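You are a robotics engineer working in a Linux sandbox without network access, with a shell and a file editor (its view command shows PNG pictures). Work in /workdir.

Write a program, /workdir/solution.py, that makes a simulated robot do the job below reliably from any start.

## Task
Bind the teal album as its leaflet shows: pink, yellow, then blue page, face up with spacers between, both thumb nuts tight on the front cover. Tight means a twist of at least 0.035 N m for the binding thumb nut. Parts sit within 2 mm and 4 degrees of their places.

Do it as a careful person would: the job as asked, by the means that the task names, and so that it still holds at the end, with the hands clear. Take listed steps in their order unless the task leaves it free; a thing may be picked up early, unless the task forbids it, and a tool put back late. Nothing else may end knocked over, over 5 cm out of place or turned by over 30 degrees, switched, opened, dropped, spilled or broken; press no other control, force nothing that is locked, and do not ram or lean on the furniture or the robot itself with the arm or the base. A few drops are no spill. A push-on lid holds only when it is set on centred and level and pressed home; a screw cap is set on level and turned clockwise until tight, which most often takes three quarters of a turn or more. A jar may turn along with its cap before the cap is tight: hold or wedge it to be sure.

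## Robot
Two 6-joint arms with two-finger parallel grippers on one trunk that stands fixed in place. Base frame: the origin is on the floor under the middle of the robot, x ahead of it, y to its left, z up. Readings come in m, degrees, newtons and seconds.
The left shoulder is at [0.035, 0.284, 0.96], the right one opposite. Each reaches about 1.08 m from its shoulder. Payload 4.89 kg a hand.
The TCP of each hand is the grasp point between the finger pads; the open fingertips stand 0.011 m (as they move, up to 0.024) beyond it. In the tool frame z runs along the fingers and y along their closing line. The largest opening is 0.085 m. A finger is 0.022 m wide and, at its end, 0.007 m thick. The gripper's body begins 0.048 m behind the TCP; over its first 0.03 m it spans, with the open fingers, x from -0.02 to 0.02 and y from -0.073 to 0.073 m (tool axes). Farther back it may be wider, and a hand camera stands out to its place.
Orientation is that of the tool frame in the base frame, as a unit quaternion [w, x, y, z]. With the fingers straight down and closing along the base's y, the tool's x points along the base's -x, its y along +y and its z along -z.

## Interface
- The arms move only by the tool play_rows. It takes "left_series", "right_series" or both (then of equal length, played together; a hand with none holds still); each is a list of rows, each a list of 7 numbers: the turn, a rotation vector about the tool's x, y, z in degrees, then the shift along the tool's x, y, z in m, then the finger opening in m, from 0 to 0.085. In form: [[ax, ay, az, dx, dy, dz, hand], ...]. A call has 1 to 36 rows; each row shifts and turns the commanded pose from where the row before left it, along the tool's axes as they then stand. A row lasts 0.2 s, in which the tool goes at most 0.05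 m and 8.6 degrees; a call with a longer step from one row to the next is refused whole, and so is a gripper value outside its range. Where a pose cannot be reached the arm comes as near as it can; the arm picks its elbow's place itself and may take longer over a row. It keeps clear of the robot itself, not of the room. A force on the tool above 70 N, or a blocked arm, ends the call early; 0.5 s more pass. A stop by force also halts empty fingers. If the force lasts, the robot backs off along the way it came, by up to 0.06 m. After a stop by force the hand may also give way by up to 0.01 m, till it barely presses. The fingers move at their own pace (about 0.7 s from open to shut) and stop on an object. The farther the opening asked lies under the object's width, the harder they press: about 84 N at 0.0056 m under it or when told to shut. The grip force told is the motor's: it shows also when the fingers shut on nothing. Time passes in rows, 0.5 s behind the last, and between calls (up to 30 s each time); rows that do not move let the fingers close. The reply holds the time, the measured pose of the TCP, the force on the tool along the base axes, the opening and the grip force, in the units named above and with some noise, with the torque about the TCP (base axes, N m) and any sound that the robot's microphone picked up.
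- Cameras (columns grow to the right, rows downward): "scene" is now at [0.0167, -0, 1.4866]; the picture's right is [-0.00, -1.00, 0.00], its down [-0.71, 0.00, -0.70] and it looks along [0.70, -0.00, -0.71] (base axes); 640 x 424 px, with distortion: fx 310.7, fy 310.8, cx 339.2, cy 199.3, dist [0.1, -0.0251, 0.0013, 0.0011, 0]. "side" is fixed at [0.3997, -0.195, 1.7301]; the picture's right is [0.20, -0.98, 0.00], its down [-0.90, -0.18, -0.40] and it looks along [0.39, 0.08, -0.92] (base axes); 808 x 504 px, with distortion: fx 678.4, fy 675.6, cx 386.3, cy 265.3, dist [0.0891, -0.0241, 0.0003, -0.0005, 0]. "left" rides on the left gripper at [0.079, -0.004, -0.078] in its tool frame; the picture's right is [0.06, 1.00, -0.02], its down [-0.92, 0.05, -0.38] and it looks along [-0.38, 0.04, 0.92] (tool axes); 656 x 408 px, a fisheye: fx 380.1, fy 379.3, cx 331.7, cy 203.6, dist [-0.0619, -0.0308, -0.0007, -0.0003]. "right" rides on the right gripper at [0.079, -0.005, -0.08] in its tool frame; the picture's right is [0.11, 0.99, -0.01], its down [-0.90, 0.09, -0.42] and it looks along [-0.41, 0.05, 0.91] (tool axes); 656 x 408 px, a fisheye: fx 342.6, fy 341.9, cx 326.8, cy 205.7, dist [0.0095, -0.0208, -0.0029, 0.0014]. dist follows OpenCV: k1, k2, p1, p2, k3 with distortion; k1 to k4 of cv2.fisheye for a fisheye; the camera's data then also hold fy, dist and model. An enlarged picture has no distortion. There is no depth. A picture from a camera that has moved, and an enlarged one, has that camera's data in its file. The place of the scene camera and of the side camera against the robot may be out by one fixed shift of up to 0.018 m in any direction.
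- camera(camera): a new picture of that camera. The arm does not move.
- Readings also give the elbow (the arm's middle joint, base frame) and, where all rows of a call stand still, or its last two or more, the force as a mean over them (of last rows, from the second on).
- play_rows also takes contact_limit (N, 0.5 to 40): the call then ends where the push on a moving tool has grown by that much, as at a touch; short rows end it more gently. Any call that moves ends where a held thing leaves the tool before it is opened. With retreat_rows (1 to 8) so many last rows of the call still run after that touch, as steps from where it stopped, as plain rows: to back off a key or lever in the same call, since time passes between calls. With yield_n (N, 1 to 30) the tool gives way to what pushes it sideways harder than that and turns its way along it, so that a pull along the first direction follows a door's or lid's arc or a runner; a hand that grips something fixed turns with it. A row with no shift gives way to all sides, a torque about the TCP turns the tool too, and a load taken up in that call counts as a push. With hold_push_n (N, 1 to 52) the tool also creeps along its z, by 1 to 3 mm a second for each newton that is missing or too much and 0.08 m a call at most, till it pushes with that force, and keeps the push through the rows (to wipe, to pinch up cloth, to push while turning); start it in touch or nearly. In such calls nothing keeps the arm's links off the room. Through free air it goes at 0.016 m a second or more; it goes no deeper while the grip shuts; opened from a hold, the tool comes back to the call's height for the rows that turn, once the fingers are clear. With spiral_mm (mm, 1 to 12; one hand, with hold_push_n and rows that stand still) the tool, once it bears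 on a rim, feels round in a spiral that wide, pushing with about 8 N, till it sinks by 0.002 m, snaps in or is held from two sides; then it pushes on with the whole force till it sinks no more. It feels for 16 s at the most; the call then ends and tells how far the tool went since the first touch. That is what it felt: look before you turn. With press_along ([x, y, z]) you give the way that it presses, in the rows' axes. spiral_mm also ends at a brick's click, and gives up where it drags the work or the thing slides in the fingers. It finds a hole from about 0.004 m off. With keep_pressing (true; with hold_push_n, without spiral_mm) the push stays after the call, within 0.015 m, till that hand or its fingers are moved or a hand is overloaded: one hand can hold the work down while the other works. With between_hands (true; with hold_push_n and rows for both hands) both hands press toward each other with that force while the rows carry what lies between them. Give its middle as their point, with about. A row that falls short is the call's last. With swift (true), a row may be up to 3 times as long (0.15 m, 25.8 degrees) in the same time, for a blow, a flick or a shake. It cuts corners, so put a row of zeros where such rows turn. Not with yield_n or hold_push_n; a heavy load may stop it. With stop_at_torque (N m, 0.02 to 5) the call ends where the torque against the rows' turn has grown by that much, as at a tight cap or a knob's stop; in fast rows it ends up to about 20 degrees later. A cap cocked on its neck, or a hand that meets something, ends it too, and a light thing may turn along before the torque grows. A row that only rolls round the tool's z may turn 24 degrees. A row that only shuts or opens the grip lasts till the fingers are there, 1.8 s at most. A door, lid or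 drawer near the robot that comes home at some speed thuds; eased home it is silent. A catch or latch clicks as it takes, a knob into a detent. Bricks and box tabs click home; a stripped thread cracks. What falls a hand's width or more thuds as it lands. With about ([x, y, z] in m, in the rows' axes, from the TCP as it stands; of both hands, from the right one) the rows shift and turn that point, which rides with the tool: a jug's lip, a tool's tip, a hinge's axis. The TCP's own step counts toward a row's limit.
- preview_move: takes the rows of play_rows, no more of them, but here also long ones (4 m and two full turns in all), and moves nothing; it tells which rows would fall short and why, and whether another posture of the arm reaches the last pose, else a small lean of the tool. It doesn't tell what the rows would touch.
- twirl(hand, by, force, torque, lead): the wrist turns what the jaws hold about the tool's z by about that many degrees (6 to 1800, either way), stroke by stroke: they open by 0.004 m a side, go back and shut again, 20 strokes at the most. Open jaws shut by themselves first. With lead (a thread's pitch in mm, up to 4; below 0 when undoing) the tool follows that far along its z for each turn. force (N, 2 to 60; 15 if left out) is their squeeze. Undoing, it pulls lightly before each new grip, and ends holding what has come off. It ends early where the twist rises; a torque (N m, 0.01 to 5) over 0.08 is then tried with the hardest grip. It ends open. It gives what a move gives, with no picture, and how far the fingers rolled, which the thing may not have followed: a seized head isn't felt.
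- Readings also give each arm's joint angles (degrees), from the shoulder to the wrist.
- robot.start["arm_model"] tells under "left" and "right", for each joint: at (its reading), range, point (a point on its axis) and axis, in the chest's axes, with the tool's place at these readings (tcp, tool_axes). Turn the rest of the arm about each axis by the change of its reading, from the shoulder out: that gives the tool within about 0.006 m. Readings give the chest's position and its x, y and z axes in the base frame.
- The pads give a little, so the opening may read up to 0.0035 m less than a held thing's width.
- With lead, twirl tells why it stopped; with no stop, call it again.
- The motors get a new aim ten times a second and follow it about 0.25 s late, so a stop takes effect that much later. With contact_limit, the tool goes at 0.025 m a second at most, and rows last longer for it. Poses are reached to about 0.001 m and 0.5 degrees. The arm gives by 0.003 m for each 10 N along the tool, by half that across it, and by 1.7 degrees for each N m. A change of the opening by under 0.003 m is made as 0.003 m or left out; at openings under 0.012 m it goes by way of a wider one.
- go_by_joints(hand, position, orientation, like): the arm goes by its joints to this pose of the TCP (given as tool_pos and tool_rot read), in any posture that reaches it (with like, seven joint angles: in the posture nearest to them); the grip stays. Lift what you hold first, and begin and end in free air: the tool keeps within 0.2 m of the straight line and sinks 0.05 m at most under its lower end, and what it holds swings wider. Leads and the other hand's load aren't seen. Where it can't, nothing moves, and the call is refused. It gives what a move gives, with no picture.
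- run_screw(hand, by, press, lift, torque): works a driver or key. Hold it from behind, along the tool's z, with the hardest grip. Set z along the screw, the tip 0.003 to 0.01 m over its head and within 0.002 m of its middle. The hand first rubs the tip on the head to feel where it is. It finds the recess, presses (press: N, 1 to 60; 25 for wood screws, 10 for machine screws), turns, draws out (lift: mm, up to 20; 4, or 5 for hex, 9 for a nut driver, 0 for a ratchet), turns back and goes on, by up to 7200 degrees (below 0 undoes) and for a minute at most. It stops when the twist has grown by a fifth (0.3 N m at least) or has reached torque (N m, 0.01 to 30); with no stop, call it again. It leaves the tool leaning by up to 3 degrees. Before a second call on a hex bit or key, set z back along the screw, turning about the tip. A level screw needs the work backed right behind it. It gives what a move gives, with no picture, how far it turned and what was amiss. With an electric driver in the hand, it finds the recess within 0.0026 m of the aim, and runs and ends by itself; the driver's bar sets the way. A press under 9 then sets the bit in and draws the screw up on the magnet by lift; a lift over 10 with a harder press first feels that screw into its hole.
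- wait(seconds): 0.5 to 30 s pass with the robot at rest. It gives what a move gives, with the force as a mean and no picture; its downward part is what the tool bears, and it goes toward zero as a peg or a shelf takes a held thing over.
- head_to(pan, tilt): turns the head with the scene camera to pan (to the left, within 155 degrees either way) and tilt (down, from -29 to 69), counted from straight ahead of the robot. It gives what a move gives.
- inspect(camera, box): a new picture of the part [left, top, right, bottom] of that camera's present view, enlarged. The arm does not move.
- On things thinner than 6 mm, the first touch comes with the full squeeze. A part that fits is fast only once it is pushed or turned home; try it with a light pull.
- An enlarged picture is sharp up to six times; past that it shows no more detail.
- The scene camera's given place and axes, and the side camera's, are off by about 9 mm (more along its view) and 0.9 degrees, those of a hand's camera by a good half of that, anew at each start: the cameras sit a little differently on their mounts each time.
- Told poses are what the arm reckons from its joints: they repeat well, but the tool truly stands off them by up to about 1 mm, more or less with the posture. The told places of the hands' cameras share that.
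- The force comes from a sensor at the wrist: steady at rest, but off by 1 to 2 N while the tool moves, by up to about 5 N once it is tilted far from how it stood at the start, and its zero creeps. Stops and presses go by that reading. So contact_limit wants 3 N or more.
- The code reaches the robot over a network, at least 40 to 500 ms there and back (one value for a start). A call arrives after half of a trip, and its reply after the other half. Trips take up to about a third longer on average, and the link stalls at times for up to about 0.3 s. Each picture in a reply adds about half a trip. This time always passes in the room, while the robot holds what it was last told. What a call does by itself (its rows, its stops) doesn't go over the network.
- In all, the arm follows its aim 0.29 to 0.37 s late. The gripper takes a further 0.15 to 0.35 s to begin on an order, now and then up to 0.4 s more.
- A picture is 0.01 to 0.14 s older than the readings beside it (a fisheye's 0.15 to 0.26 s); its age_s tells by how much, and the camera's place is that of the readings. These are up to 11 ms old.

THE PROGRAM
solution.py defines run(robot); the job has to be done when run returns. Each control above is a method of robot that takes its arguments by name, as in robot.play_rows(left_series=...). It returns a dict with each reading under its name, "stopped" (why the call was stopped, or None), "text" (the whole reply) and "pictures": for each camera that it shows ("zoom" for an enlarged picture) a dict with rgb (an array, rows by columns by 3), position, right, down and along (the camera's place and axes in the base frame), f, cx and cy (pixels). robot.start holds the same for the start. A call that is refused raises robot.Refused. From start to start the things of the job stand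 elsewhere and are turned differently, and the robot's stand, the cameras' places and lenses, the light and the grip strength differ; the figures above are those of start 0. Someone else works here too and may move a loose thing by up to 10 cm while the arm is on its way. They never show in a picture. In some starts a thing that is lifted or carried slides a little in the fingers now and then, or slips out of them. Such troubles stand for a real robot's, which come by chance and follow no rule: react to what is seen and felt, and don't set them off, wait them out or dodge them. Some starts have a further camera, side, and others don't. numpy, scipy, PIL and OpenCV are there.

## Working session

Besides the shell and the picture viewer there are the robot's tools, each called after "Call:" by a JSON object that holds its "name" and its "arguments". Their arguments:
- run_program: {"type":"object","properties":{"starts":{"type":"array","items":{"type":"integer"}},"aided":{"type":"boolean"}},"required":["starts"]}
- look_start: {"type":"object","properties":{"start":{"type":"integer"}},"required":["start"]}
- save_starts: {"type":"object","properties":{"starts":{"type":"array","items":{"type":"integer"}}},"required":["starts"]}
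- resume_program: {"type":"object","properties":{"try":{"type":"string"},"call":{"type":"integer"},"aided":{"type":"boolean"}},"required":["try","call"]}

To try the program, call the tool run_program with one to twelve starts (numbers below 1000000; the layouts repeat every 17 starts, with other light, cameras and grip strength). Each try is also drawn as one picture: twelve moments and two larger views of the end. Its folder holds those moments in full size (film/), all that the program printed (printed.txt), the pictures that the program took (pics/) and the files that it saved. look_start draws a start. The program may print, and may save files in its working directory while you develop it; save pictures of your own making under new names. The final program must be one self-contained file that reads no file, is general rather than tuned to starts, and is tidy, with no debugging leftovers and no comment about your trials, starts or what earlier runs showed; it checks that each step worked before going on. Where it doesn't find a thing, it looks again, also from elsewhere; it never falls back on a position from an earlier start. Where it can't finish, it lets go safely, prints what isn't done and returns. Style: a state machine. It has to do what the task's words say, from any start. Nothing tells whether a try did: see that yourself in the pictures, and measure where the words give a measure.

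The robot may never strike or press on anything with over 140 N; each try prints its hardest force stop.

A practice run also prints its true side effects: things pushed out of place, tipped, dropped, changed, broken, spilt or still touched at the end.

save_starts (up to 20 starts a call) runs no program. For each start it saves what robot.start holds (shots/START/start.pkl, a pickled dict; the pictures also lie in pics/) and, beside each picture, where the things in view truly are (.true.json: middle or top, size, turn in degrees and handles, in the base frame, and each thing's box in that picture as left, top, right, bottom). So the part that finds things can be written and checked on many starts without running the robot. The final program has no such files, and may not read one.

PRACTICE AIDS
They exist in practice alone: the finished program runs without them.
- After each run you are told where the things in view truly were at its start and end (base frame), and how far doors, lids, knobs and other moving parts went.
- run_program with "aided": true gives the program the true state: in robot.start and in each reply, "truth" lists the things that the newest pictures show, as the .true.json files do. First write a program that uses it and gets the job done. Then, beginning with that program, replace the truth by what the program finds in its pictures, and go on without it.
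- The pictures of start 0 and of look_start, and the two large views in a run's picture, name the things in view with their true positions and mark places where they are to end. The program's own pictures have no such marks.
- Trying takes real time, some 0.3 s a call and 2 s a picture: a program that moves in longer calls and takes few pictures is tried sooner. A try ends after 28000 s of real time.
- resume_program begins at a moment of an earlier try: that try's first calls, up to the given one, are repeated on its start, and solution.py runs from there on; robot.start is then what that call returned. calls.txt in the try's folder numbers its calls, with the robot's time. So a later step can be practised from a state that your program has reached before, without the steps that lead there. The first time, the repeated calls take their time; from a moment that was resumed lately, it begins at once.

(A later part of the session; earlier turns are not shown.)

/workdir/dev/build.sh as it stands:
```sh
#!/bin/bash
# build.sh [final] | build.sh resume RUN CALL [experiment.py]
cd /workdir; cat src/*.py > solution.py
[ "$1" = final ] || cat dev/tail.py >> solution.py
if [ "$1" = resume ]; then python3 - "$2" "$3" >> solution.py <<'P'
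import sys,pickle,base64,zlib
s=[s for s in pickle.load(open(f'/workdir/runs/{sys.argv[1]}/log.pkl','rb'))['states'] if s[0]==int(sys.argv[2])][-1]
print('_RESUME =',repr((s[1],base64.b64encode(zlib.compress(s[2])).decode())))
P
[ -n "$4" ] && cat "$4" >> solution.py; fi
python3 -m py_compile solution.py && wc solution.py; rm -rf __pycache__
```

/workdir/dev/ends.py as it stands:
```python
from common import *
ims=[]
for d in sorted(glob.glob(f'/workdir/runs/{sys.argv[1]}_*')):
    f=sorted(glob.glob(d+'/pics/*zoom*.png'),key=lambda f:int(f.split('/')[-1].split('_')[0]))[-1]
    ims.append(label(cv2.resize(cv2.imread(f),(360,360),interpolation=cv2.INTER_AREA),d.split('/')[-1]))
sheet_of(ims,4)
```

```bash
cd /workdir; diff -ru dev/src_before_reach src | grep -v '^diff\|^---\|^+++' | cut -c1-125; dev/build.sh final; cp solution.py dev/final_b.py; awk 'length>120' solution.py; python3 -m pyflakes solution.py 2>&1 | head; md5sum solution.py
```

```text
@@ -38,6 +38,7 @@
         self.camera_told = self._mounts[0]
         self.forget_calibration()
         self._measure_links(robot.start["arm_model"][side], robot.start["chest position"])
+        self.pillars, self.unreached = [], []
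 
     def forget_calibration(self):
         self.camera_error, self.colour_cast, self.calibrated = Pose(), np.ones(3), False
@@ -51,8 +52,7 @@
         centre = tcp - self.hand_length * along
         self.side_offset = (centre - pan) @ across
         self.wrist_length = norm(centre - bend)
-        self.upper_arm = norm(np.cross(elbow - shoulder, across))
-        self.forearm = norm(np.cross(wrist - elbow, across))
+        self.length = norm(np.cross([elbow - shoulder, wrist - elbow], across)).sum() - 0.006
         self.roll_limit = model["range"][6][1] - 3
 
     def _read(self, reply):
@@ -89,17 +89,35 @@
         _, bend, _ = self._wrist(p, along)
         return Pose(np.column_stack([-bend, np.cross(along, -bend), along]) @ turn(UP, roll), p)
 
-    def reaches(self, pose):
-        _, _, end = self._wrist(pose.p, pose.R[:, 2])
-        out = end - self.base
-        return (norm(out[:2]) > 0.17 and 0.22 < norm(out) < self.upper_arm + self.forearm - 0.006
-                and abs(self.roll(pose)) < self.roll_limit)
+    def keep_clear_of(self, other):
+        """Note where the other arm's foot and upper arm stand while it is parked."""
+        centre, bend, end = other._wrist(other.aim.p, other.aim.R[:, 2])
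+        self.pillars = [other.base, other.base + centre - other.wrist_length * bend - end]
+
+    def is_cramped(self, pose):
+        """Whether the arm would have to fold into itself."""
+        centre, _, end = self._wrist(pose.p, pose.R[:, 2])
+        return norm((end - self.base) * (1, 1, 0.85)) < 0.155 or norm(([centre, pose.p] - self.base)[:, :2]).min() < 0.2
+
+    def room_beside(self, pillar, pose):
+        centres, radii = self.body(pose)
+        return (norm((centres - pillar)[:, :2]) - radii).min() - 0.09
 
-    def drawn_in(self, pose):
-        """The pose, moved toward the shoulder if it lies beyond the arm's length."""
+    def reaches(self, pose):
+        """Whether the arm can take this pose; not so where it has fallen short twice."""
+        centre, _, end = self._wrist(pose.p, pose.R[:, 2])
+        return (norm(end - self.base) < self.length and abs(self.roll(pose)) < self.roll_limit
+                and not self.is_cramped(pose) and all(self.room_beside(pillar, pose) > 0 for pillar in self.pillars)
+                and sum(norm(centre - other) < 0.03 for other in self.unreached) < 2)
+
+    def within_reach(self, pose):
+        """The pose, moved to where the arm neither meets the robot nor has to stretch too far."""
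+        for pillar in self.pillars:
+            pose = pose.shifted(level(bearing(pose.p - pillar)) * max(0, -1.15 * self.room_beside(pillar, pose)))
+        while self.is_cramped(pose):
+            pose = pose.shifted(0.003 * level(bearing(pose.p - self.base)))
         _, _, end = self._wrist(pose.p, pose.R[:, 2])
-        excess = norm(end - self.base) - (self.upper_arm + self.forearm - 0.006)
-        return pose.shifted(-level(bearing(end - self.base)) * max(0, 1.15 * excess))
+        return pose.shifted(-level(bearing(end - self.base)) * max(0, 1.15 * (norm(end - self.base) - self.length)))
 
     def body(self, pose):
         """Spheres (centres, radii) round the hand, its camera and the wrist."""
@@ -112,7 +130,7 @@
 
     def play(self, poses, rest=0, **options):
         """Run through these poses, a row each. Returns why the arm stopped early, or None."""
-        poses = list(poses) + [None] * rest
+        goal, poses = poses[-1:], poses + [None] * rest
         for first in range(0, len(poses), MAX_ROWS):
             rows, last = [], self.aim
             for pose in poses[first:first + MAX_ROWS]:
@@ -125,6 +143,8 @@
             stopped = self.reply["stopped"]
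             if stopped or norm(self.pose.p - last.p) > 0.005 + GIVE * norm(self.force):
                 self._resume_from(self.aim, last)
+                if "out of reach" in self.reply["text"]:
+                    self.unreached += [pose(-self.hand_length * UP) for pose in goal]
                 return stopped or "fell short"
             self.aim = last
         return None
@@ -260,8 +260,9 @@
                 continue
             grasp = Grasp(arm, raised.inverse() @ part.pose, width, width + 2 * gap, depth - shallow,
                           (arm.side, heading, shift))
-            cost = (base_cost + (shallow / 0.0015) ** 2 + abs(arm.roll(raised)) / 150 + 3 * failed.count(grasp.name)
-                    + 2 * norm(pose.p - arm.base) + 400 * max(0, 0.005 - bench.leaflet_room(*arm.body(raised))))
+            intrusion = max(0, 0.005 - bench.leaflet_room(*arm.body(raised)))
+            cost = (base_cost + (shallow / 0.0015) ** 2 + (intrusion / 0.0045) ** 2 + abs(arm.roll(raised)) / 150
+                    + 2 * norm(pose.p - arm.base) + 3 * failed.count(grasp.name))
             if cost < best[0] and plan_seat(bench, arm, shape, grasp.hold) is None:
                 cost += 5
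             if cost < best[0] and not bench.fouls_post(raised, grasp.opening):
@@ -106,6 +106,7 @@
         place = Pose(None, arm.base + 0.5 * level(self.facing + 45 * np.sign(arm.base[1])))
         self.arm = arm
         self.travel(arm.with_roll(place.at_height(self.park_height).p, -UP, 0), rest=0)
+        self.arms[1 - self.arms.index(arm)].keep_clear_of(arm)
         self.arm = None
 
     def use(self, arm):
@@ -118,7 +119,7 @@
         """The pose, moved so that the hand and its load pass over the posts and before the leaflet."""
         arm, bench = self.arm, self.bench
         if self.cover is None:
-            return arm.drawn_in(pose.at_height(self.park_height))
+            return arm.within_reach(pose.at_height(self.park_height))
         centres, radii = arm.body(pose)
         points = pose(fingertips(max(arm.width, arm.opening), fingertip_reach(min(arm.width, arm.opening))))
         if self.hold:
@@ -127,7 +128,7 @@
         shift = UP * max(0, self.cover.p[2] + PASSING_HEIGHT - (centres[:, 2] - radii).min())
         if bench:
             shift += bench.leaflet_normal * max(0, 0.003 - bench.leaflet_room(centres + shift, radii))
-        return arm.drawn_in(pose.shifted(shift))
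+        return arm.within_reach(pose.shifted(shift))
 
     def travel(self, target, rest=4):
         way = [self.cleared(pose) for pose in [self.arm.aim] + self.arm.path(self.arm.aim, target, 0.036)]
@@ -137,8 +138,10 @@
     def look_at(self, target, distance, margin, arms=None, aside=0, slant=14, raised=None):
         """Take the nearest hand that can see a place there, and return its picture."""
         arms = sorted(arms or self.ready_arms, key=lambda a: norm(a.base - target) - 0.1 * (a is self.arm))
-        for lean, arm in itertools.product(range(slant, 55, 10), arms):
-            pose = arm.viewpoint(target, distance, bearing(arm.base - target) + aside, lean, 0, raised or 35 * distance)
+        leans = [*range(slant, 55, 10), *range(slant - 10, -30, -10)]
+        for swerve, lean, arm in itertools.product((0, 40, -40, 80, -80), leans, arms):
+            heading = bearing(arm.base - target) + aside + swerve
+            pose = arm.viewpoint(target, distance, heading, lean, 0, raised or 35 * distance)
             if self.bench.admits(arm, pose):
                 self.use(arm)
                 if not self.hold:
@@ -149,7 +152,7 @@
 
     def back_off(self, distance, direction=UP):
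         """Draw the hand straight out of where it is."""
-        self.expect_free(self.arm.move(self.arm.drawn_in(self.arm.aim.shifted(direction * distance)), step=0.012))
+        self.expect_free(self.arm.move(self.arm.within_reach(self.arm.aim.shifted(direction * distance)), step=0.012))
 
     def let_go(self):
         self.arm.set_opening(max(self.arm.width, self.held_width) + RELEASE)
@@ -178,33 +181,40 @@
         print("The mat with the album's parts is not in sight.")
         return State.GIVE_UP
 
+    def cover_viewpoints(self, arm):
+        """The calibration views that this arm can take, leaning toward it or away as far as need be."""
+        for distance, aside, *angles in self.CALIBRATION_VIEWS:
+            toward = bearing(arm.base - self.cover.p)
+            pose = arm.viewpoint(np.zeros(3), distance, toward + aside, *angles)
+            leaning = [Pose(turn(level(toward + 90), lean), self.cover.p) @ pose
+                       for lean in sorted(range(-15, 25, 3), key=abs)]
+            yield from itertools.islice(filter(arm.reaches, leaning), 1)
+
     def sight_cover(self, arm):
         sightings = []
-        for distance, aside, *angles in self.CALIBRATION_VIEWS:
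-            pose = arm.viewpoint(self.cover.p, distance, bearing(arm.base - self.cover.p) + aside, *angles)
-            pose = arm.drawn_in(pose) if not sightings or norm(arm.drawn_in(pose).p - pose.p) < 0.03 else None
-            if pose:
-                self.travel(self.cleared(pose))
-                view = arm.look(self.cover(box_corners((-0.065, -0.05, 0), (0.065, 0.05, 0.02))),
-                                0.015 if sightings else 0.12)
+        for pose in self.cover_viewpoints(arm):
+            self.travel(self.cleared(pose))
+            view = arm.look(self.cover(box_corners((-0.065, -0.05, 0), (0.065, 0.05, 0.02))),
+                            0.015 if sightings else 0.12)
+            seen = cover_dots(view, self.cover)
+            if not sightings and seen:
+                self.cover = at_cover_size(view, *seen[:2])
+                view = arm.look(self.cover.p, 0.1)
                 seen = cover_dots(view, self.cover)
-                if not sightings and seen:
-                    self.cover = at_cover_size(view, *seen[:2])
-                    view = arm.look(self.cover.p, 0.1)
-                    seen = cover_dots(view, self.cover)
-                if seen:
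-                    sightings.append((view, *seen))
-                elif not sightings:
-                    break
+            if seen:
+                sightings.append((view, *seen))
+            elif not sightings:
+                break
         if len(sightings) < 6:
             raise Setback("the cover was not seen from enough sides")
         return sightings
 
     def calibrate(self):
         """Find how each hand camera sits, and with that the album's place and size."""
-        arms = sorted(self.arms, key=lambda a: norm(a.base - self.cover.p))
-        for arm in reversed(arms):
-            if arm.calibrated or (arm is not arms[0] and norm((arm.base - self.cover.p)[:2]) > 0.92):
+        near, far = sorted(self.arms, key=lambda a: norm(a.base - self.cover.p))
+        both = norm((far.base - self.cover.p)[:2]) < 0.95 and self.setbacks < 4
+        for arm in (far, near) if both else (near,):
+            if arm.calibrated:
                 continue
             self.use(arm)
             sightings = self.sight_cover(arm)
@@ -217,7 +227,7 @@
             views = [view.recalibrated(arm) for view, *_ in sightings]
             self.bench = measure_bench(views, self.cover, *self.overview) or self.bench
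         if self.bench is None:
-            arms[0].forget_calibration()
+            near.forget_calibration()
             raise Setback("no posts were seen on the cover")
         return State.SURVEY
 
@@ -288,7 +298,9 @@
         bench, shape, part = self.bench, self.shape, self.part
         _, grasp = plan_grasp(bench, self.ready_arms, part, self.failed_grasps)
         place, margin = part.middle, norm(shape.high - shape.low) / 2 + 0.025
-        view = self.look_at(place, 0.21, margin, grasp and [grasp.arm], slant=4 if part.toppled else 14)
+        slant = 4 if part.toppled else 14
+        view = (grasp and self.look_at(place, 0.21, margin, [grasp.arm], slant=slant)
+                or self.look_at(place, 0.21, margin, slant=slant))
         bench.forget(part)
         seen = [refit([view], part, (4, 4, 0.004, 0.004))] if view and not part.toppled else []
         if view and not any(other.score > 0.9 for other in seen):
@@ -621,7 +633,7 @@
             if done:
                 bench.fitted.append(shape.kind)
                 self.part = self.seat = None
-                self.setbacks, self.failed_grasps, self.refuted = 0, [], []
+                self.setbacks, self.failed_grasps, self.refuted, self.arm.unreached = 0, [], [], []
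                 self.tight = self.lost = False
                 return State.CHOOSE
         if not located:
  2265  13298 111542 solution.py
python3.13: No module named pyflakes
768e18f7879313222738f91f6639dda2  solution.py
```

Call:
{"name": "run_program", "arguments": {"starts": [93,110,80,71,73,75,84,69,79,68,78,81]}}

```text
start 93: the program ran to its end; ended at 1135 s after 479 calls; force stops 0; side effects: none; picture: runs/040_start93/film.png
truly, at the start (base frame, m): spacer strip middle [0.339, -0.011, 0.741], turned 108.0 degrees; pink album page middle [0.505, -0.551, 0.748], turned -86.0 degrees; spacer strip middle [0.517, -0.016, 0.741], turned -106.0 degrees; yellow album page middle [0.378, -0.199, 0.748], turned -89.0 degrees; spacer strip middle [0.356, -0.726, 0.741], turned 80.0 degrees; blue album page middle [0.501, -0.198, 0.748], turned -92.0 degrees; spacer strip middle [0.544, -0.723, 0.744], turned 159.0 degrees; album front cover middle [0.357, -0.576, 0.748], turned -107.0 degrees; binding thumb nut middle [0.331, -0.327, 0.748], turned -177.0 degrees; binding thumb nut middle [0.348, -0.409, 0.748], turned -13.0 degrees; album leaflet middle [0.721, -0.267, 0.87], turned -94.0 degrees; album back cover middle [0.465, -0.377, 0.768], turned -89.0 degrees; album parts board middle [0.442, -0.376, 0.74], turned -89.0 degrees; green type wheel middle [0.691, -0.819, 0.745], turned 85.0 degrees; red type wheel middle [0.56, -0.875, 0.742], turned 172.0 degrees
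truly, at the end (base frame, m): spacer strip middle [0.461, -0.327, 0.75], turned 84.0 degrees; pink album page middle [0.456, -0.377, 0.758], turned -96.0 degrees; spacer strip middle [0.461, -0.327, 0.769], turned -96.0 degrees; yellow album page middle [0.456, -0.377, 0.767], turned -96.0 degrees; spacer strip middle [0.462, -0.327, 0.759], turned 84.0 degrees; blue album page middle [0.456, -0.378, 0.777], turned -96.0 degrees; spacer strip middle [0.462, -0.327, 0.778], turned -96.0 degrees; album front cover middle [0.456, -0.38, 0.787], turned -96.0 degrees; binding thumb nut middle [0.488, -0.33, 0.791], turned -41.0 degrees; binding thumb nut middle [0.435, -0.325, 0.791], turned 151.0 degrees
GRASP, spacer: it is no longer between the fingers
EXAMINE, spacer: it is not where it was seen
Thumb nut 1 took a twist of 0.23 N m.
Thumb nut 2 took a twist of 0.21 N m.
The album is bound and both thumb nuts are tight.

start 110: the program ran to its end; ended at 1188 s after 498 calls; force stops 0; side effects: none; picture: runs/040_start110/film.png
truly, at the start (base frame, m): spacer strip middle [0.339, -0.011, 0.741], turned 108.0 degrees; pink album page middle [0.505, -0.551, 0.748], turned -86.0 degrees; spacer strip middle [0.517, -0.016, 0.741], turned -106.0 degrees; yellow album page middle [0.378, -0.199, 0.748], turned -89.0 degrees; spacer strip middle [0.356, -0.726, 0.741], turned 80.0 degrees; blue album page middle [0.501, -0.198, 0.748], turned -92.0 degrees; spacer strip middle [0.544, -0.723, 0.744], turned 159.0 degrees; album front cover middle [0.357, -0.576, 0.748], turned -107.0 degrees; binding thumb nut middle [0.331, -0.327, 0.748], turned -177.0 degrees; binding thumb nut middle [0.348, -0.409, 0.748], turned -13.0 degrees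; album leaflet middle [0.721, -0.267, 0.87], turned -94.0 degrees; album back cover middle [0.465, -0.377, 0.768], turned -89.0 degrees; album parts board middle [0.442, -0.376, 0.74], turned -89.0 degrees; green type wheel middle [0.691, -0.819, 0.745], turned 85.0 degrees; red type wheel middle [0.56, -0.875, 0.742], turned 172.0 degrees; knurled thumb nut middle [0.79, -0.833, 0.744], turned 47.0 degrees
truly, at the end (base frame, m): spacer strip middle [0.461, -0.328, 0.75], turned 89.0 degrees; pink album page middle [0.46, -0.379, 0.758], turned -91.0 degrees; spacer strip middle [0.461, -0.328, 0.769], turned -91.0 degrees; yellow album page middle [0.46, -0.379, 0.767], turned -91.0 degrees; spacer strip middle [0.46, -0.328, 0.759], turned 89.0 degrees; blue album page middle [0.46, -0.379, 0.777], turned -91.0 degrees; spacer strip middle [0.461, -0.328, 0.778], turned -91.0 degrees; album front cover middle [0.46, -0.381, 0.787], turned -91.0 degrees; binding thumb nut middle [0.487, -0.328, 0.791], turned -36.0 degrees; binding thumb nut middle [0.434, -0.327, 0.791], turned 156.0 degrees
ALIGN, spacer: the arm stopped (stopped in row 5 (right hand): the held thing left the tool; the commanded pose is now the measured one)
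SET_DOWN, spacer: the arm stopped (stopped in row 7 (right hand): the held thing left the tool; the commanded pose is now the measured one)
Thumb nut 1 took a twist of 0.15 N m.
Thumb nut 2 took a twist of 0.17 N m.
The album is bound and both thumb nuts are tight.

start 80: the program ran to its end; ended at 1062 s after 446 calls; force stops 0; side effects: none; picture: runs/040_start80/film.png
truly, at the start (base frame, m): spacer strip middle [0.447, -0.148, 0.744], turned -170.0 degrees; pink album page middle [0.677, -0.642, 0.747], turned -82.0 degrees; spacer strip middle [0.632, -0.194, 0.746], turned -80.0 degrees; yellow album page middle [0.522, -0.3, 0.747], turned -85.0 degrees; spacer strip middle [0.601, -0.783, 0.746], turned -59.0 degrees; blue album page middle [0.648, -0.289, 0.747], turned -88.0 degrees; spacer strip middle [0.761, -0.808, 0.74], turned 84.0 degrees; album front cover middle [0.538, -0.651, 0.747], turned 106.0 degrees; binding thumb nut middle [0.48, -0.462, 0.747], turned 33.0 degrees; binding thumb nut middle [0.493, -0.56, 0.747], turned -52.0 degrees; album parts board middle [0.599, -0.471, 0.739], turned -85.0 degrees; album back cover middle [0.624, -0.471, 0.767], turned -85.0 degrees
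truly, at the end (base frame, m): spacer strip middle [0.617, -0.417, 0.749], turned 92.0 degrees; pink album page middle [0.619, -0.466, 0.757], turned -88.0 degrees; spacer strip middle [0.617, -0.417, 0.758], turned -88.0 degrees; yellow album page middle [0.619, -0.466, 0.766], turned -88.0 degrees; spacer strip middle [0.617, -0.416, 0.777], turned -88.0 degrees; blue album page middle [0.619, -0.466, 0.776], turned -88.0 degrees; spacer strip middle [0.617, -0.416, 0.767], turned 92.0 degrees; album front cover middle [0.619, -0.468, 0.785], turned -88.0 degrees; binding thumb nut middle [0.642, -0.415, 0.789], turned -149.0 degrees; binding thumb nut middle [0.591, -0.417, 0.789], turned 132.0 degrees
ALIGN, spacer: the arm stopped (stopped in row 11 (right hand): the held thing left the tool; the commanded pose is now the measured one)
Thumb nut 1 took a twist of 0.17 N m.
Thumb nut 2 took a twist of 0.23 N m.
The album is bound and both thumb nuts are tight.

start 71: the program ran to its end; ended at 1151 s after 462 calls; force stops 0; side effects: none; picture: runs/040_start71/film.png
truly, at the start (base frame, m): spacer strip middle [0.49, 0.248, 0.741], turned 57.0 degrees; pink album page middle [0.944, -0.066, 0.745], turned -40.0 degrees; spacer strip middle [0.577, 0.32, 0.742], turned -4.0 degrees; yellow album page middle [0.595, 0.1, 0.745], turned -43.0 degrees; spacer strip middle [0.943, -0.252, 0.744], turned -38.0 degrees; blue album page middle [0.678, 0.187, 0.745], turned -46.0 degrees; spacer strip middle [1.05, -0.134, 0.744], turned -154.0 degrees; album front cover middle [0.854, -0.203, 0.745], turned -146.0 degrees; binding thumb nut middle [0.687, -0.013, 0.745], turned 85.0 degrees; binding thumb nut middle [0.745, -0.11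, 0.745], turned 20.0 degrees; album parts board middle [0.77, 0.017, 0.737], turned -43.0 degrees; album back cover middle [0.787, 0.032, 0.766], turned -43.0 degrees; album leaflet middle [0.937, 0.213, 0.867], turned -42.0 degrees
truly, at the end (base frame, m): spacer strip middle [0.747, 0.067, 0.747], turned 135.0 degrees; pink album page middle [0.784, 0.03, 0.755], turned -46.0 degrees; spacer strip middle [0.748, 0.067, 0.756], turned -45.0 degrees; yellow album page middle [0.784, 0.03, 0.765], turned -46.0 degrees; spacer strip middle [0.748, 0.067, 0.766], turned -46.0 degrees; blue album page middle [0.784, 0.03, 0.775], turned -46.0 degrees; spacer strip middle [0.748, 0.067, 0.776], turned -46.0 degrees; album front cover middle [0.786, 0.028, 0.785], turned -46.0 degrees; binding thumb nut middle [0.767, 0.087, 0.789], turned 25.0 degrees; binding thumb nut middle [0.728, 0.049, 0.789], turned -41.0 degrees; yellow t-shirt middle [0.408, 0.841, 0.736], its own corners (two of the hem, then the upper outer ends) [[0.376, 0.589, 0.736], [0.158, 0.796, 0.737], [0.31, 1.073, 0.737], [0.645, 0.757, 0.737]], the middle of its top edge [0.532, 0.972, 0.736], 100% lying open
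Thumb nut 1 took a twist of 0.14 N m.
Thumb nut 2 took a twist of 0.22 N m.
The album is bound and both thumb nuts are tight.

start 73: the program ran to its end; ended at 1367 s after 493 calls; force stops 0; side effects: none; picture: runs/040_start73/film.png
truly, at the start (base frame, m): spacer strip middle [0.485, 0.185, 0.752], turned -166.0 degrees; pink album page middle [0.923, -0.115, 0.753], turned -49.0 degrees; spacer strip middle [0.582, 0.287, 0.746], turned 130.0 degrees; yellow album page middle [0.599, 0.096, 0.753], turned -52.0 degrees; spacer strip middle [0.951, -0.258, 0.752], turned -82.0 degrees; blue album page middle [0.696, 0.173, 0.753], turned -55.0 degrees; spacer strip middle [1.073, -0.174, 0.75], turned -122.0 degrees; album front cover middle [0.821, -0.243, 0.753], turned 6.0 degrees; binding thumb nut middle [0.669, -0.072, 0.753], turned 137.0 degrees; binding thumb nut middle [0.701, -0.112, 0.753], turned -139.0 degrees; album parts board middle [0.761, -0.01, 0.745], turned -52.0 degrees; album back cover middle [0.781, 0.003, 0.773], turned -52.0 degrees
truly, at the end (base frame, m): spacer strip middle [0.746, 0.043, 0.755], turned -52.0 degrees; pink album page middle [0.777, 0.002, 0.763], turned -52.0 degrees; spacer strip middle [0.746, 0.043, 0.774], turned 128.0 degrees; yellow album page middle [0.777, 0.002, 0.773], turned -52.0 degrees; spacer strip middle [0.746, 0.043, 0.764], turned -52.0 degrees; blue album page middle [0.777, 0.002, 0.783], turned -52.0 degrees; spacer strip middle [0.746, 0.043, 0.784], turned -52.0 degrees; album front cover middle [0.779, 0.0, 0.793], turned -52.0 degrees; binding thumb nut middle [0.767, 0.06, 0.797], turned 106.0 degrees; binding thumb nut middle [0.724, 0.027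, 0.797], turned -171.0 degrees; yellow t-shirt middle [0.522, 0.858, 0.744], its own corners (two of the hem, then the upper outer ends) [[0.454, 0.613, 0.744], [0.268, 0.85, 0.745], [0.459, 1.102, 0.745], [0.744, 0.74, 0.745]], the middle of its top edge [0.663, 0.97, 0.744], 100% lying open
Thumb nut 1 took a twist of 0.18 N m.
Thumb nut 2 took a twist of 0.20 N m.
The album is bound and both thumb nuts are tight.

start 75: the program ran to its end; ended at 1249 s after 522 calls; force stops 0; side effects: none; picture: runs/040_start75/film.png
truly, at the start (base frame, m): spacer strip middle [0.428, 0.237, 0.742], turned -29.0 degrees; pink album page middle [0.894, 0.007, 0.745], turned -36.0 degrees; spacer strip middle [0.545, 0.395, 0.738], turned -116.0 degrees; yellow album page middle [0.537, 0.138, 0.745], turned -39.0 degrees; spacer strip middle [0.771, -0.157, 0.738], turned 50.0 degrees; blue album page middle [0.614, 0.232, 0.745], turned -42.0 degrees; spacer strip middle [1.015, -0.102, 0.741], turned -55.0 degrees; album front cover middle [0.818, -0.103, 0.745], turned -42.0 degrees; binding thumb nut middle [0.614, 0.018, 0.745], turned -16.0 degrees; binding thumb nut middle [0.703, -0.065, 0.745], turned -74.0 degrees; album leaflet middle [0.927, 0.231, 0.867], turned -38.0 degrees; album back cover middle [0.732, 0.089, 0.765], turned -39.0 degrees; album parts board middle [0.716, 0.072, 0.737], turned -39.0 degrees
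truly, at the end (base frame, m): spacer strip middle [0.69, 0.12, 0.747], turned -43.0 degrees; pink album page middle [0.728, 0.084, 0.755], turned -43.0 degrees; spacer strip middle [0.69, 0.12, 0.756], turned -43.0 degrees; yellow album page middle [0.727, 0.084, 0.765], turned -44.0 degrees; spacer strip middle [0.69, 0.12, 0.766], turned 137.0 degrees; blue album page middle [0.727, 0.084, 0.774], turned -44.0 degrees; spacer strip middle [0.69, 0.12, 0.775], turned -43.0 degrees; album front cover middle [0.729, 0.082, 0.784], turned -44.0 degrees; binding thumb nut middle [0.709, 0.139, 0.788], turned -53.0 degrees; binding thumb nut middle [0.672, 0.101, 0.788], turned -119.0 degrees; yellow t-shirt middle [0.289, 0.864, 0.736], its own corners (two of the hem, then the upper outer ends) [[0.278, 0.61, 0.736], [0.043, 0.799, 0.737], [0.173, 1.088, 0.737], [0.532, 0.799, 0.737]], the middle of its top edge [0.402, 1.005, 0.736], 100% lying open
GRASP, thumb nut: it is no longer between the fingers
EXAMINE, thumb nut: it is not where it was seen
Thumb nut 1 took a twist of 0.15 N m.
Thumb nut 2 took a twist of 0.16 N m.
The album is bound and both thumb nuts are tight.

start 84: the program ran to its end; ended at 1280 s after 502 calls; force stops 0; side effects: none; picture: runs/040_start84/film.png
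truly, at the start (base frame, m): spacer strip middle [0.44, 0.105, 0.76], turned -170.0 degrees; pink album page middle [0.902, -0.103, 0.761], turned -40.0 degrees; spacer strip middle [0.493, 0.238, 0.759], turned -148.0 degrees; yellow album page middle [0.544, 0.063, 0.76], turned -43.0 degrees; spacer strip middle [0.949, -0.291, 0.758], turned 37.0 degrees; blue album page middle [0.627, 0.153, 0.76], turned -46.0 degrees; spacer strip middle [0.879, -0.335, 0.76], turned 165.0 degrees; album front cover middle [0.806, -0.224, 0.761], turned -178.0 degrees; binding thumb nut middle [0.59, -0.052, 0.761], turned -163.0 degrees; binding thumb nut middle [0.666, -0.123, 0.761], turned 73.0 degrees; album back cover middle [0.741, -0.004, 0.781], turned -43.0 degrees; album parts board middle [0.723, -0.02, 0.753], turned -43.0 degrees; album leaflet middle [0.887, 0.198, 0.882], turned -47.0 degrees
truly, at the end (base frame, m): spacer strip middle [0.7, 0.024, 0.772], turned -46.0 degrees; pink album page middle [0.736, -0.012, 0.771], turned -46.0 degrees; spacer strip middle [0.7, 0.024, 0.762], turned -46.0 degrees; yellow album page middle [0.736, -0.012, 0.78], turned -46.0 degrees; spacer strip middle [0.7, 0.024, 0.791], turned 135.0 degrees; blue album page middle [0.736, -0.012, 0.79], turned -45.0 degrees; spacer strip middle [0.7, 0.024, 0.781], turned 135.0 degrees; album front cover middle [0.737, -0.014, 0.8], turned -45.0 degrees; binding thumb nut middle [0.719, 0.042, 0.803], turned -98.0 degrees; binding thumb nut middle [0.681, 0.005, 0.803], turned 145.0 degrees; yellow t-shirt middle [0.352, 0.801, 0.752], its own corners (two of the hem, then the upper outer ends) [[0.324, 0.548, 0.752], [0.103, 0.753, 0.752], [0.252, 1.032, 0.753], [0.59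, 0.718, 0.753]], the middle of its top edge [0.475, 0.933, 0.751], 100% lying open
GRASP, thumb nut: it is no longer between the fingers
EXAMINE, thumb nut: it is not where it was seen
Thumb nut 1 took a twist of 0.22 N m.
Thumb nut 2 took a twist of 0.16 N m.
The album is bound and both thumb nuts are tight.

start 69: the program ran to its end; ended at 1208 s after 492 calls; force stops 0; side effects: none; picture: runs/040_start69/film.png
truly, at the start (base frame, m): spacer strip middle [0.351, 0.247, 0.742], turned 123.0 degrees; pink album page middle [0.877, 0.007, 0.749], turned -38.0 degrees; spacer strip middle [0.486, 0.371, 0.746], turned 88.0 degrees; yellow album page middle [0.518, 0.16, 0.749], turned -41.0 degrees; spacer strip middle [0.87, -0.161, 0.748], turned 150.0 degrees; blue album page middle [0.597, 0.251, 0.749], turned -44.0 degrees; spacer strip middle [0.992, -0.08, 0.748], turned -73.0 degrees; album front cover middle [0.798, -0.075, 0.75], turned 140.0 degrees; binding thumb nut middle [0.588, 0.042, 0.75], turned -9.0 degrees; binding thumb nut middle [0.647, -0.003, 0.75], turned 44.0 degrees; album leaflet middle [0.817, 0.361, 0.871], turned -44.0 degrees; album back cover middle [0.714, 0.099, 0.77], turned -41.0 degrees; album parts board middle [0.698, 0.083, 0.741], turned -41.0 degrees
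truly, at the end (base frame, m): spacer strip middle [0.672, 0.135, 0.761], turned 136.0 degrees; pink album page middle [0.709, 0.1, 0.759], turned -43.0 degrees; spacer strip middle [0.672, 0.135, 0.751], turned 137.0 degrees; yellow album page middle [0.709, 0.099, 0.769], turned -44.0 degrees; spacer strip middle [0.672, 0.135, 0.77], turned 137.0 degrees; blue album page middle [0.709, 0.1, 0.779], turned -44.0 degrees; spacer strip middle [0.672, 0.135, 0.78], turned 137.0 degrees; album front cover middle [0.711, 0.098, 0.789], turned -44.0 degrees; binding thumb nut middle [0.69, 0.155, 0.792], turned -3.0 degrees; binding thumb nut middle [0.654, 0.116, 0.792], turned 49.0 degrees; yellow t-shirt middle [0.301, 0.892, 0.741], its own corners (two of the hem, then the upper outer ends) [[0.28, 0.639, 0.74], [0.053, 0.836, 0.741], [0.194, 1.12, 0.742], [0.542, 0.817, 0.742]], the middle of its top edge [0.42, 1.028, 0.74], 100% lying open
Thumb nut 1 took a twist of 0.12 N m.
Thumb nut 2 took a twist of 0.15 N m.
The album is bound and both thumb nuts are tight.

start 79: the program ran to its end; ended at 1427 s after 506 calls; force stops 0; side effects: none; picture: runs/040_start79/film.png
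truly, at the start (base frame, m): spacer strip middle [0.521, 0.286, 0.751], turned 12.0 degrees; pink album page middle [0.887, -0.064, 0.752], turned -40.0 degrees; spacer strip middle [0.569, 0.347, 0.75], turned -47.0 degrees; yellow album page middle [0.53, 0.107, 0.752], turned -43.0 degrees; spacer strip middle [0.923, -0.243, 0.751], turned 38.0 degrees; blue album page middle [0.614, 0.195, 0.752], turned -46.0 degrees; spacer strip middle [1.012, -0.112, 0.751], turned 171.0 degrees; album front cover middle [0.787, -0.137, 0.752], turned 148.0 degrees; binding thumb nut middle [0.617, 0.018, 0.752], turned 67.0 degrees; binding thumb nut middle [0.669, -0.075, 0.752], turned -42.0 degrees; album leaflet middle [0.869, 0.272, 0.874], turned -41.0 degrees; album back cover middle [0.727, 0.037, 0.773], turned -43.0 degrees; album parts board middle [0.709, 0.021, 0.744], turned -43.0 degrees
truly, at the end (base frame, m): spacer strip middle [0.684, 0.075, 0.754], turned 137.0 degrees; pink album page middle [0.721, 0.039, 0.762], turned -44.0 degrees; spacer strip middle [0.684, 0.074, 0.763], turned -44.0 degrees; yellow album page middle [0.721, 0.039, 0.772], turned -44.0 degrees; spacer strip middle [0.684, 0.075, 0.773], turned 136.0 degrees; blue album page middle [0.721, 0.039, 0.782], turned -44.0 degrees; spacer strip middle [0.684, 0.075, 0.783], turned 136.0 degrees; album front cover middle [0.723, 0.037, 0.792], turned -44.0 degrees; binding thumb nut middle [0.703, 0.094, 0.796], turned 101.0 degrees; binding thumb nut middle [0.666, 0.055, 0.796], turned -8.0 degrees; yellow t-shirt middle [0.347, 0.846, 0.744], its own corners (two of the hem, then the upper outer ends) [[0.315, 0.594, 0.743], [0.097, 0.801, 0.744], [0.25, 1.078, 0.745],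 [0.584, 0.761, 0.745]], the middle of its top edge [0.471, 0.977, 0.743], 100% lying open
GRASP, spacer: it is no longer between the fingers
EXAMINE, spacer: it is not where it was seen
Thumb nut 1 took a twist of 0.20 N m.
Thumb nut 2 took a twist of 0.19 N m.
The album is bound and both thumb nuts are tight.

start 68: the program ran to its end; ended at 1252 s after 517 calls; force stops 0; side effects: none; picture: runs/040_start68/film.png
truly, at the start (base frame, m): spacer strip middle [0.599, 0.218, 0.752], turned 171.0 degrees; pink album page middle [0.94, -0.14, 0.753], turned -45.0 degrees; spacer strip middle [0.665, 0.323, 0.746], turned -55.0 degrees; yellow album page middle [0.61, 0.048, 0.753], turned -48.0 degrees; spacer strip middle [0.931, -0.329, 0.752], turned 27.0 degrees; blue album page middle [0.7, 0.129, 0.753], turned -51.0 degrees; spacer strip middle [0.999, -0.246, 0.752], turned 155.0 degrees; album front cover middle [0.854, -0.238, 0.753], turned 141.0 degrees; binding thumb nut middle [0.69, -0.087, 0.753], turned 24.0 degrees; binding thumb nut middle [0.729, -0.147, 0.753], turned -25.0 degrees; album parts board middle [0.775, -0.046, 0.745], turned -48.0 degrees; album back cover middle [0.794, -0.032, 0.773], turned -48.0 degrees
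truly, at the end (base frame, m): spacer strip middle [0.76, 0.013, 0.755], turned 132.0 degrees; pink album page middle [0.795, -0.025, 0.763], turned -48.0 degrees; spacer strip middle [0.76, 0.013, 0.774], turned 133.0 degrees; yellow album page middle [0.795, -0.025, 0.773], turned -48.0 degrees; spacer strip middle [0.76, 0.013, 0.764], turned 132.0 degrees; blue album page middle [0.795, -0.025, 0.782], turned -47.0 degrees; spacer strip middle [0.76, 0.013, 0.784], turned 133.0 degrees; album front cover middle [0.797, -0.027, 0.793], turned -47.0 degrees; binding thumb nut middle [0.78, 0.031, 0.797], turned 43.0 degrees; binding thumb nut middle [0.74, -0.005, 0.797], turned -12.0 degrees; yellow t-shirt middle [0.484, 0.806, 0.744], its own corners (two of the hem, then the upper outer ends) [[0.431, 0.557, 0.744], [0.231, 0.782, 0.745], [0.406, 1.045, 0.745], [0.713, 0.701, 0.745]], the middle of its top edge [0.618, 0.926, 0.744], 100% lying open
ALIGN, spacer: the arm stopped (stopped in row 9 (right hand): the held thing left the tool; the commanded pose is now the measured one)
THREAD, front cover: it is caught on the posts
THREAD, front cover: the arm stopped (stopped in row 4 (right hand): the held thing left the tool; the commanded pose is now the measured one)
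Thumb nut 1 took a twist of 0.22 N m.
Thumb nut 2 took a twist of 0.14 N m.
The album is bound and both thumb nuts are tight.

start 78: the program ran to its end; ended at 1340 s after 508 calls; force stops 0; side effects: none; picture: runs/040_start78/film.png
truly, at the start (base frame, m): spacer strip middle [0.473, 0.159, 0.74], turned -57.0 degrees; pink album page middle [0.944, -0.093, 0.741], turned -47.0 degrees; spacer strip middle [0.607, 0.327, 0.738], turned -141.0 degrees; yellow album page middle [0.605, 0.109, 0.741], turned -50.0 degrees; spacer strip middle [0.958, -0.318, 0.737], turned 38.0 degrees; blue album page middle [0.703, 0.191, 0.741], turned -53.0 degrees; spacer strip middle [1.022, -0.217, 0.74], turned 131.0 degrees; album front cover middle [0.852, -0.159, 0.741], turned 130.0 degrees; binding thumb nut middle [0.663, -0.016, 0.741], turned 100.0 degrees; binding thumb nut middle [0.727, -0.124, 0.741], turned -56.0 degrees; album parts board middle [0.775, 0.007, 0.733], turned -50.0 degrees
truly, at the end (base frame, m): spacer strip middle [0.753, 0.062, 0.753], turned -49.0 degrees; pink album page middle [0.787, 0.022, 0.751], turned -49.0 degrees; spacer strip middle [0.753, 0.062, 0.743], turned -49.0 degrees; yellow album page middle [0.787, 0.022, 0.761], turned -50.0 degrees; spacer strip middle [0.753, 0.062, 0.762], turned 131.0 degrees; blue album page middle [0.788, 0.022, 0.771], turned -49.0 degrees; spacer strip middle [0.753, 0.062, 0.772], turned 131.0 degrees; album front cover middle [0.789, 0.02, 0.781], turned -49.0 degrees; binding thumb nut middle [0.774, 0.08, 0.785], turned 5.0 degrees; binding thumb nut middle [0.733, 0.044, 0.785], turned -136.0 degrees; yellow t-shirt middle [0.505, 0.866, 0.732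], its own corners (two of the hem, then the upper outer ends) [[0.446, 0.619, 0.732], [0.251, 0.849, 0.733], [0.433, 1.108, 0.733], [0.731, 0.756, 0.733]], the middle of its top edge [0.642, 0.983, 0.732], 100% lying open
Thumb nut 1 took a twist of 0.14 N m.
GRASP, thumb nut: it is no longer between the fingers
EXAMINE, thumb nut: it is not where it was seen
Thumb nut 2 took a twist of 0.22 N m.
The album is bound and both thumb nuts are tight.

start 81: the program ran to its end; ended at 1244 s after 480 calls; force stops 0; side effects: none; picture: runs/040_start81/film.png
truly, at the start (base frame, m): spacer strip middle [0.448, 0.147, 0.746], turned 87.0 degrees; pink album page middle [0.837, -0.206, 0.749], turned -44.0 degrees; spacer strip middle [0.529, 0.218, 0.746], turned -5.0 degrees; yellow album page middle [0.502, -0.025, 0.749], turned -47.0 degrees; spacer strip middle [0.809, -0.434, 0.748], turned 17.0 degrees; blue album page middle [0.59, 0.057, 0.749], turned -50.0 degrees; spacer strip middle [0.963, -0.317, 0.746], turned 84.0 degrees; album front cover middle [0.743, -0.269, 0.75], turned 134.0 degrees; binding thumb nut middle [0.562, -0.152, 0.75], turned -81.0 degrees; binding thumb nut middle [0.622, -0.205, 0.75], turned -139.0 degrees; album parts board middle [0.67, -0.116, 0.741], turned -47.0 degrees; album leaflet middle [0.888, 0.063, 0.871], turned -46.0 degrees; album back cover middle [0.688, -0.102, 0.77], turned -47.0 degrees
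truly, at the end (base frame, m): spacer strip middle [0.653, -0.058, 0.751], turned 131.0 degrees; pink album page middle [0.686, -0.098, 0.76], turned -49.0 degrees; spacer strip middle [0.652, -0.058, 0.78], turned -50.0 degrees; yellow album page middle [0.686, -0.098, 0.769], turned -49.0 degrees; spacer strip middle [0.652, -0.058, 0.761], turned 131.0 degrees; blue album page middle [0.686, -0.098, 0.779], turned -50.0 degrees; spacer strip middle [0.653, -0.059, 0.77], turned 131.0 degrees; album front cover middle [0.688, -0.1, 0.789], turned -49.0 degrees; binding thumb nut middle [0.674, -0.041, 0.793], turned -49.0 degrees; binding thumb nut middle [0.632, -0.076, 0.793], turned -107.0 degrees; yellow t-shirt middle [0.357, 0.729, 0.741], its own corners (two of the hem, then the upper outer ends) [[0.311, 0.479, 0.74], [0.105, 0.698, 0.741], [0.274, 0.966, 0.742], [0.589, 0.63, 0.742]], the middle of its top edge [0.489, 0.852, 0.74], 100% lying open
Thumb nut 1 took a twist of 0.18 N m.
Thumb nut 2 took a twist of 0.22 N m.
The album is bound and both thumb nuts are tight.
```

```bash
cd /workdir/dev; python3 ends.py 040
```

```text
(no output)
```

View /workdir/dev/m.png

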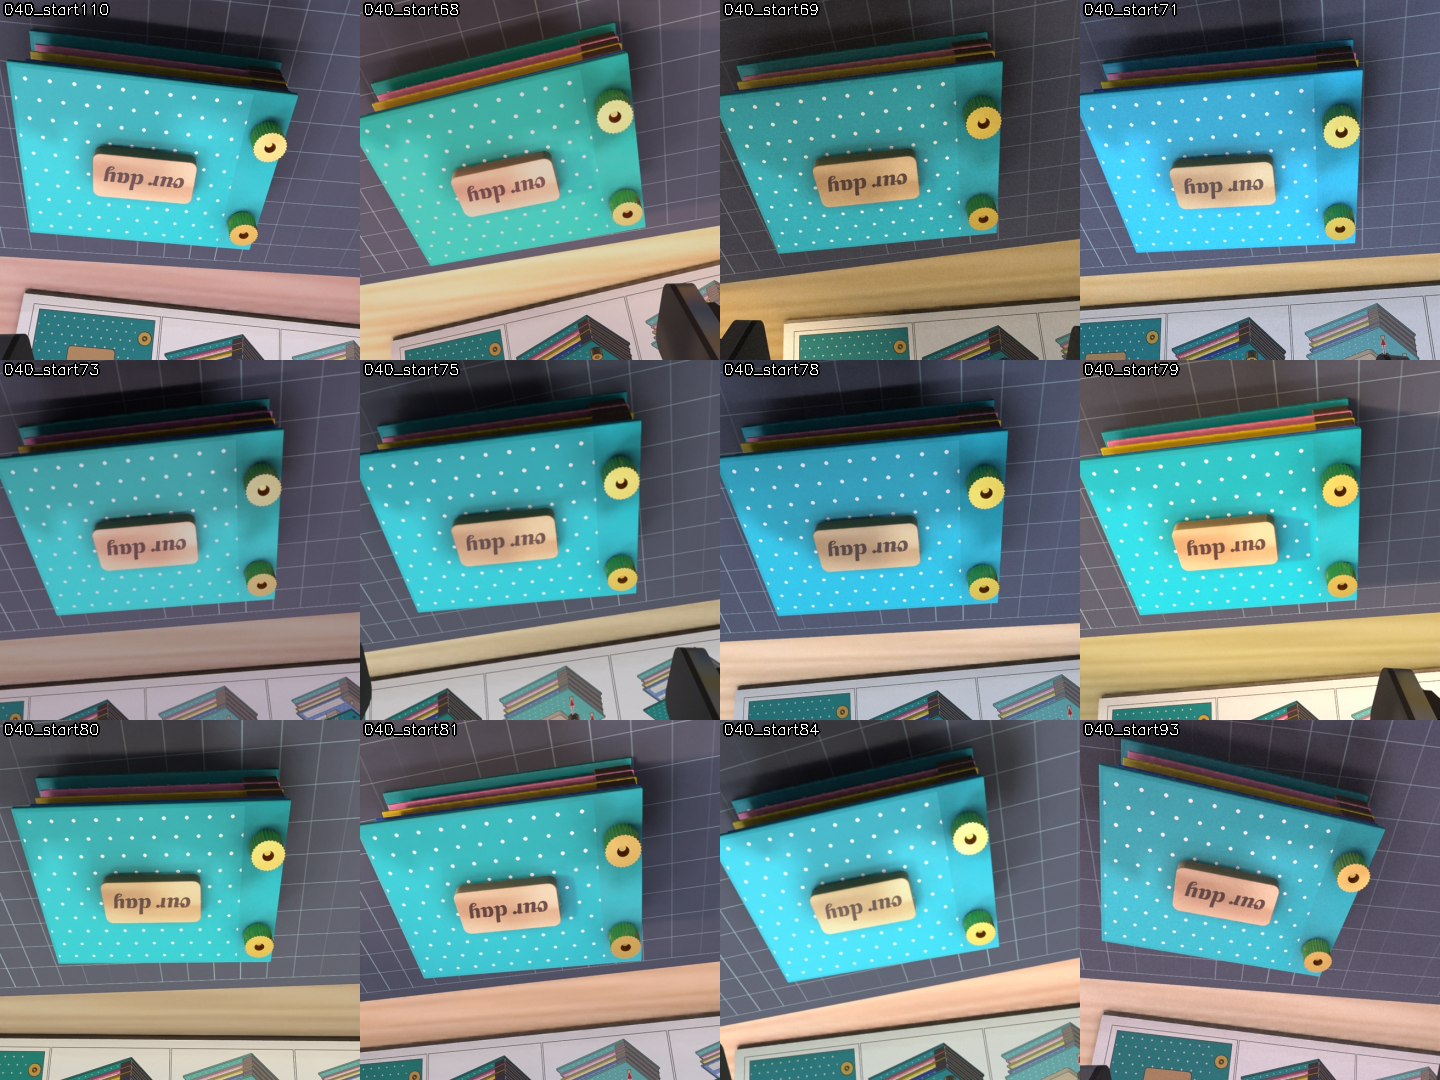

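View /workdir/runs/040_start93/film.png

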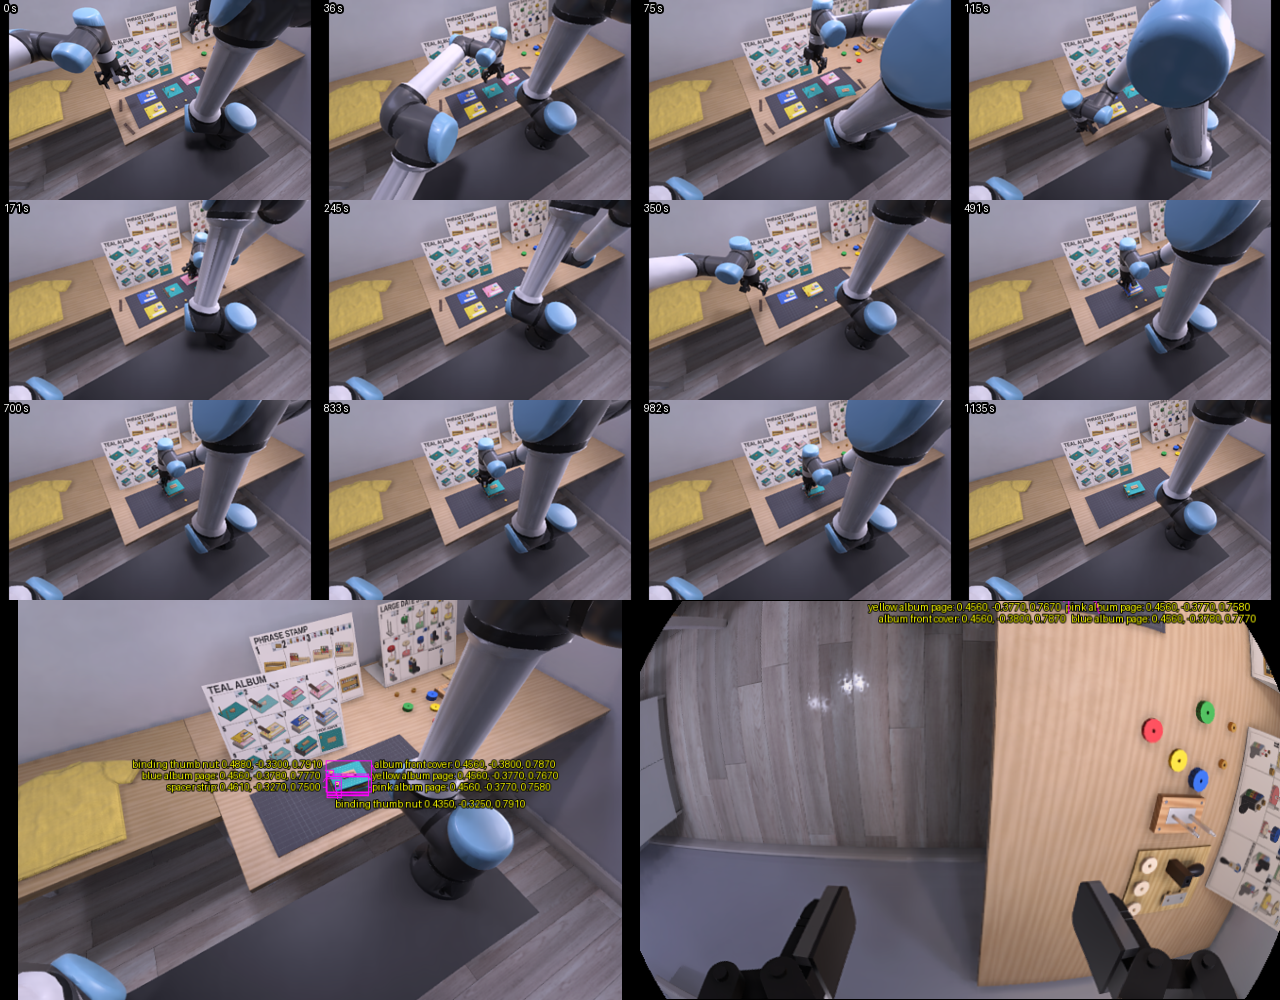

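```bash
cd /workdir; md5sum solution.py dev/final_b.py; grep -nE "open\(|pickle|truth|imwrite|TODO|debug|dev wrapper|_RESUME" solution.py; grep -n "print(" solution.py; tail -4 solution.py
```

```text
768e18f7879313222738f91f6639dda2  solution.py
768e18f7879313222738f91f6639dda2  dev/final_b.py
1644:            print(f"{state.name}, {self.wanted}: {trouble}")
1751:        print("The mat with the album's parts is not in sight.")
2169:        print(f"Thumb nut {self.bench.fitted.count(NUT) + 1} took a twist of {max(twists):.2f} N m.")
2248:        print("The album is bound and both thumb nuts are tight.")
2253:        print("Not done:", ", ".join(self.remaining) or "taking the hands clear")


def run(robot):
    Job(robot).run()
```

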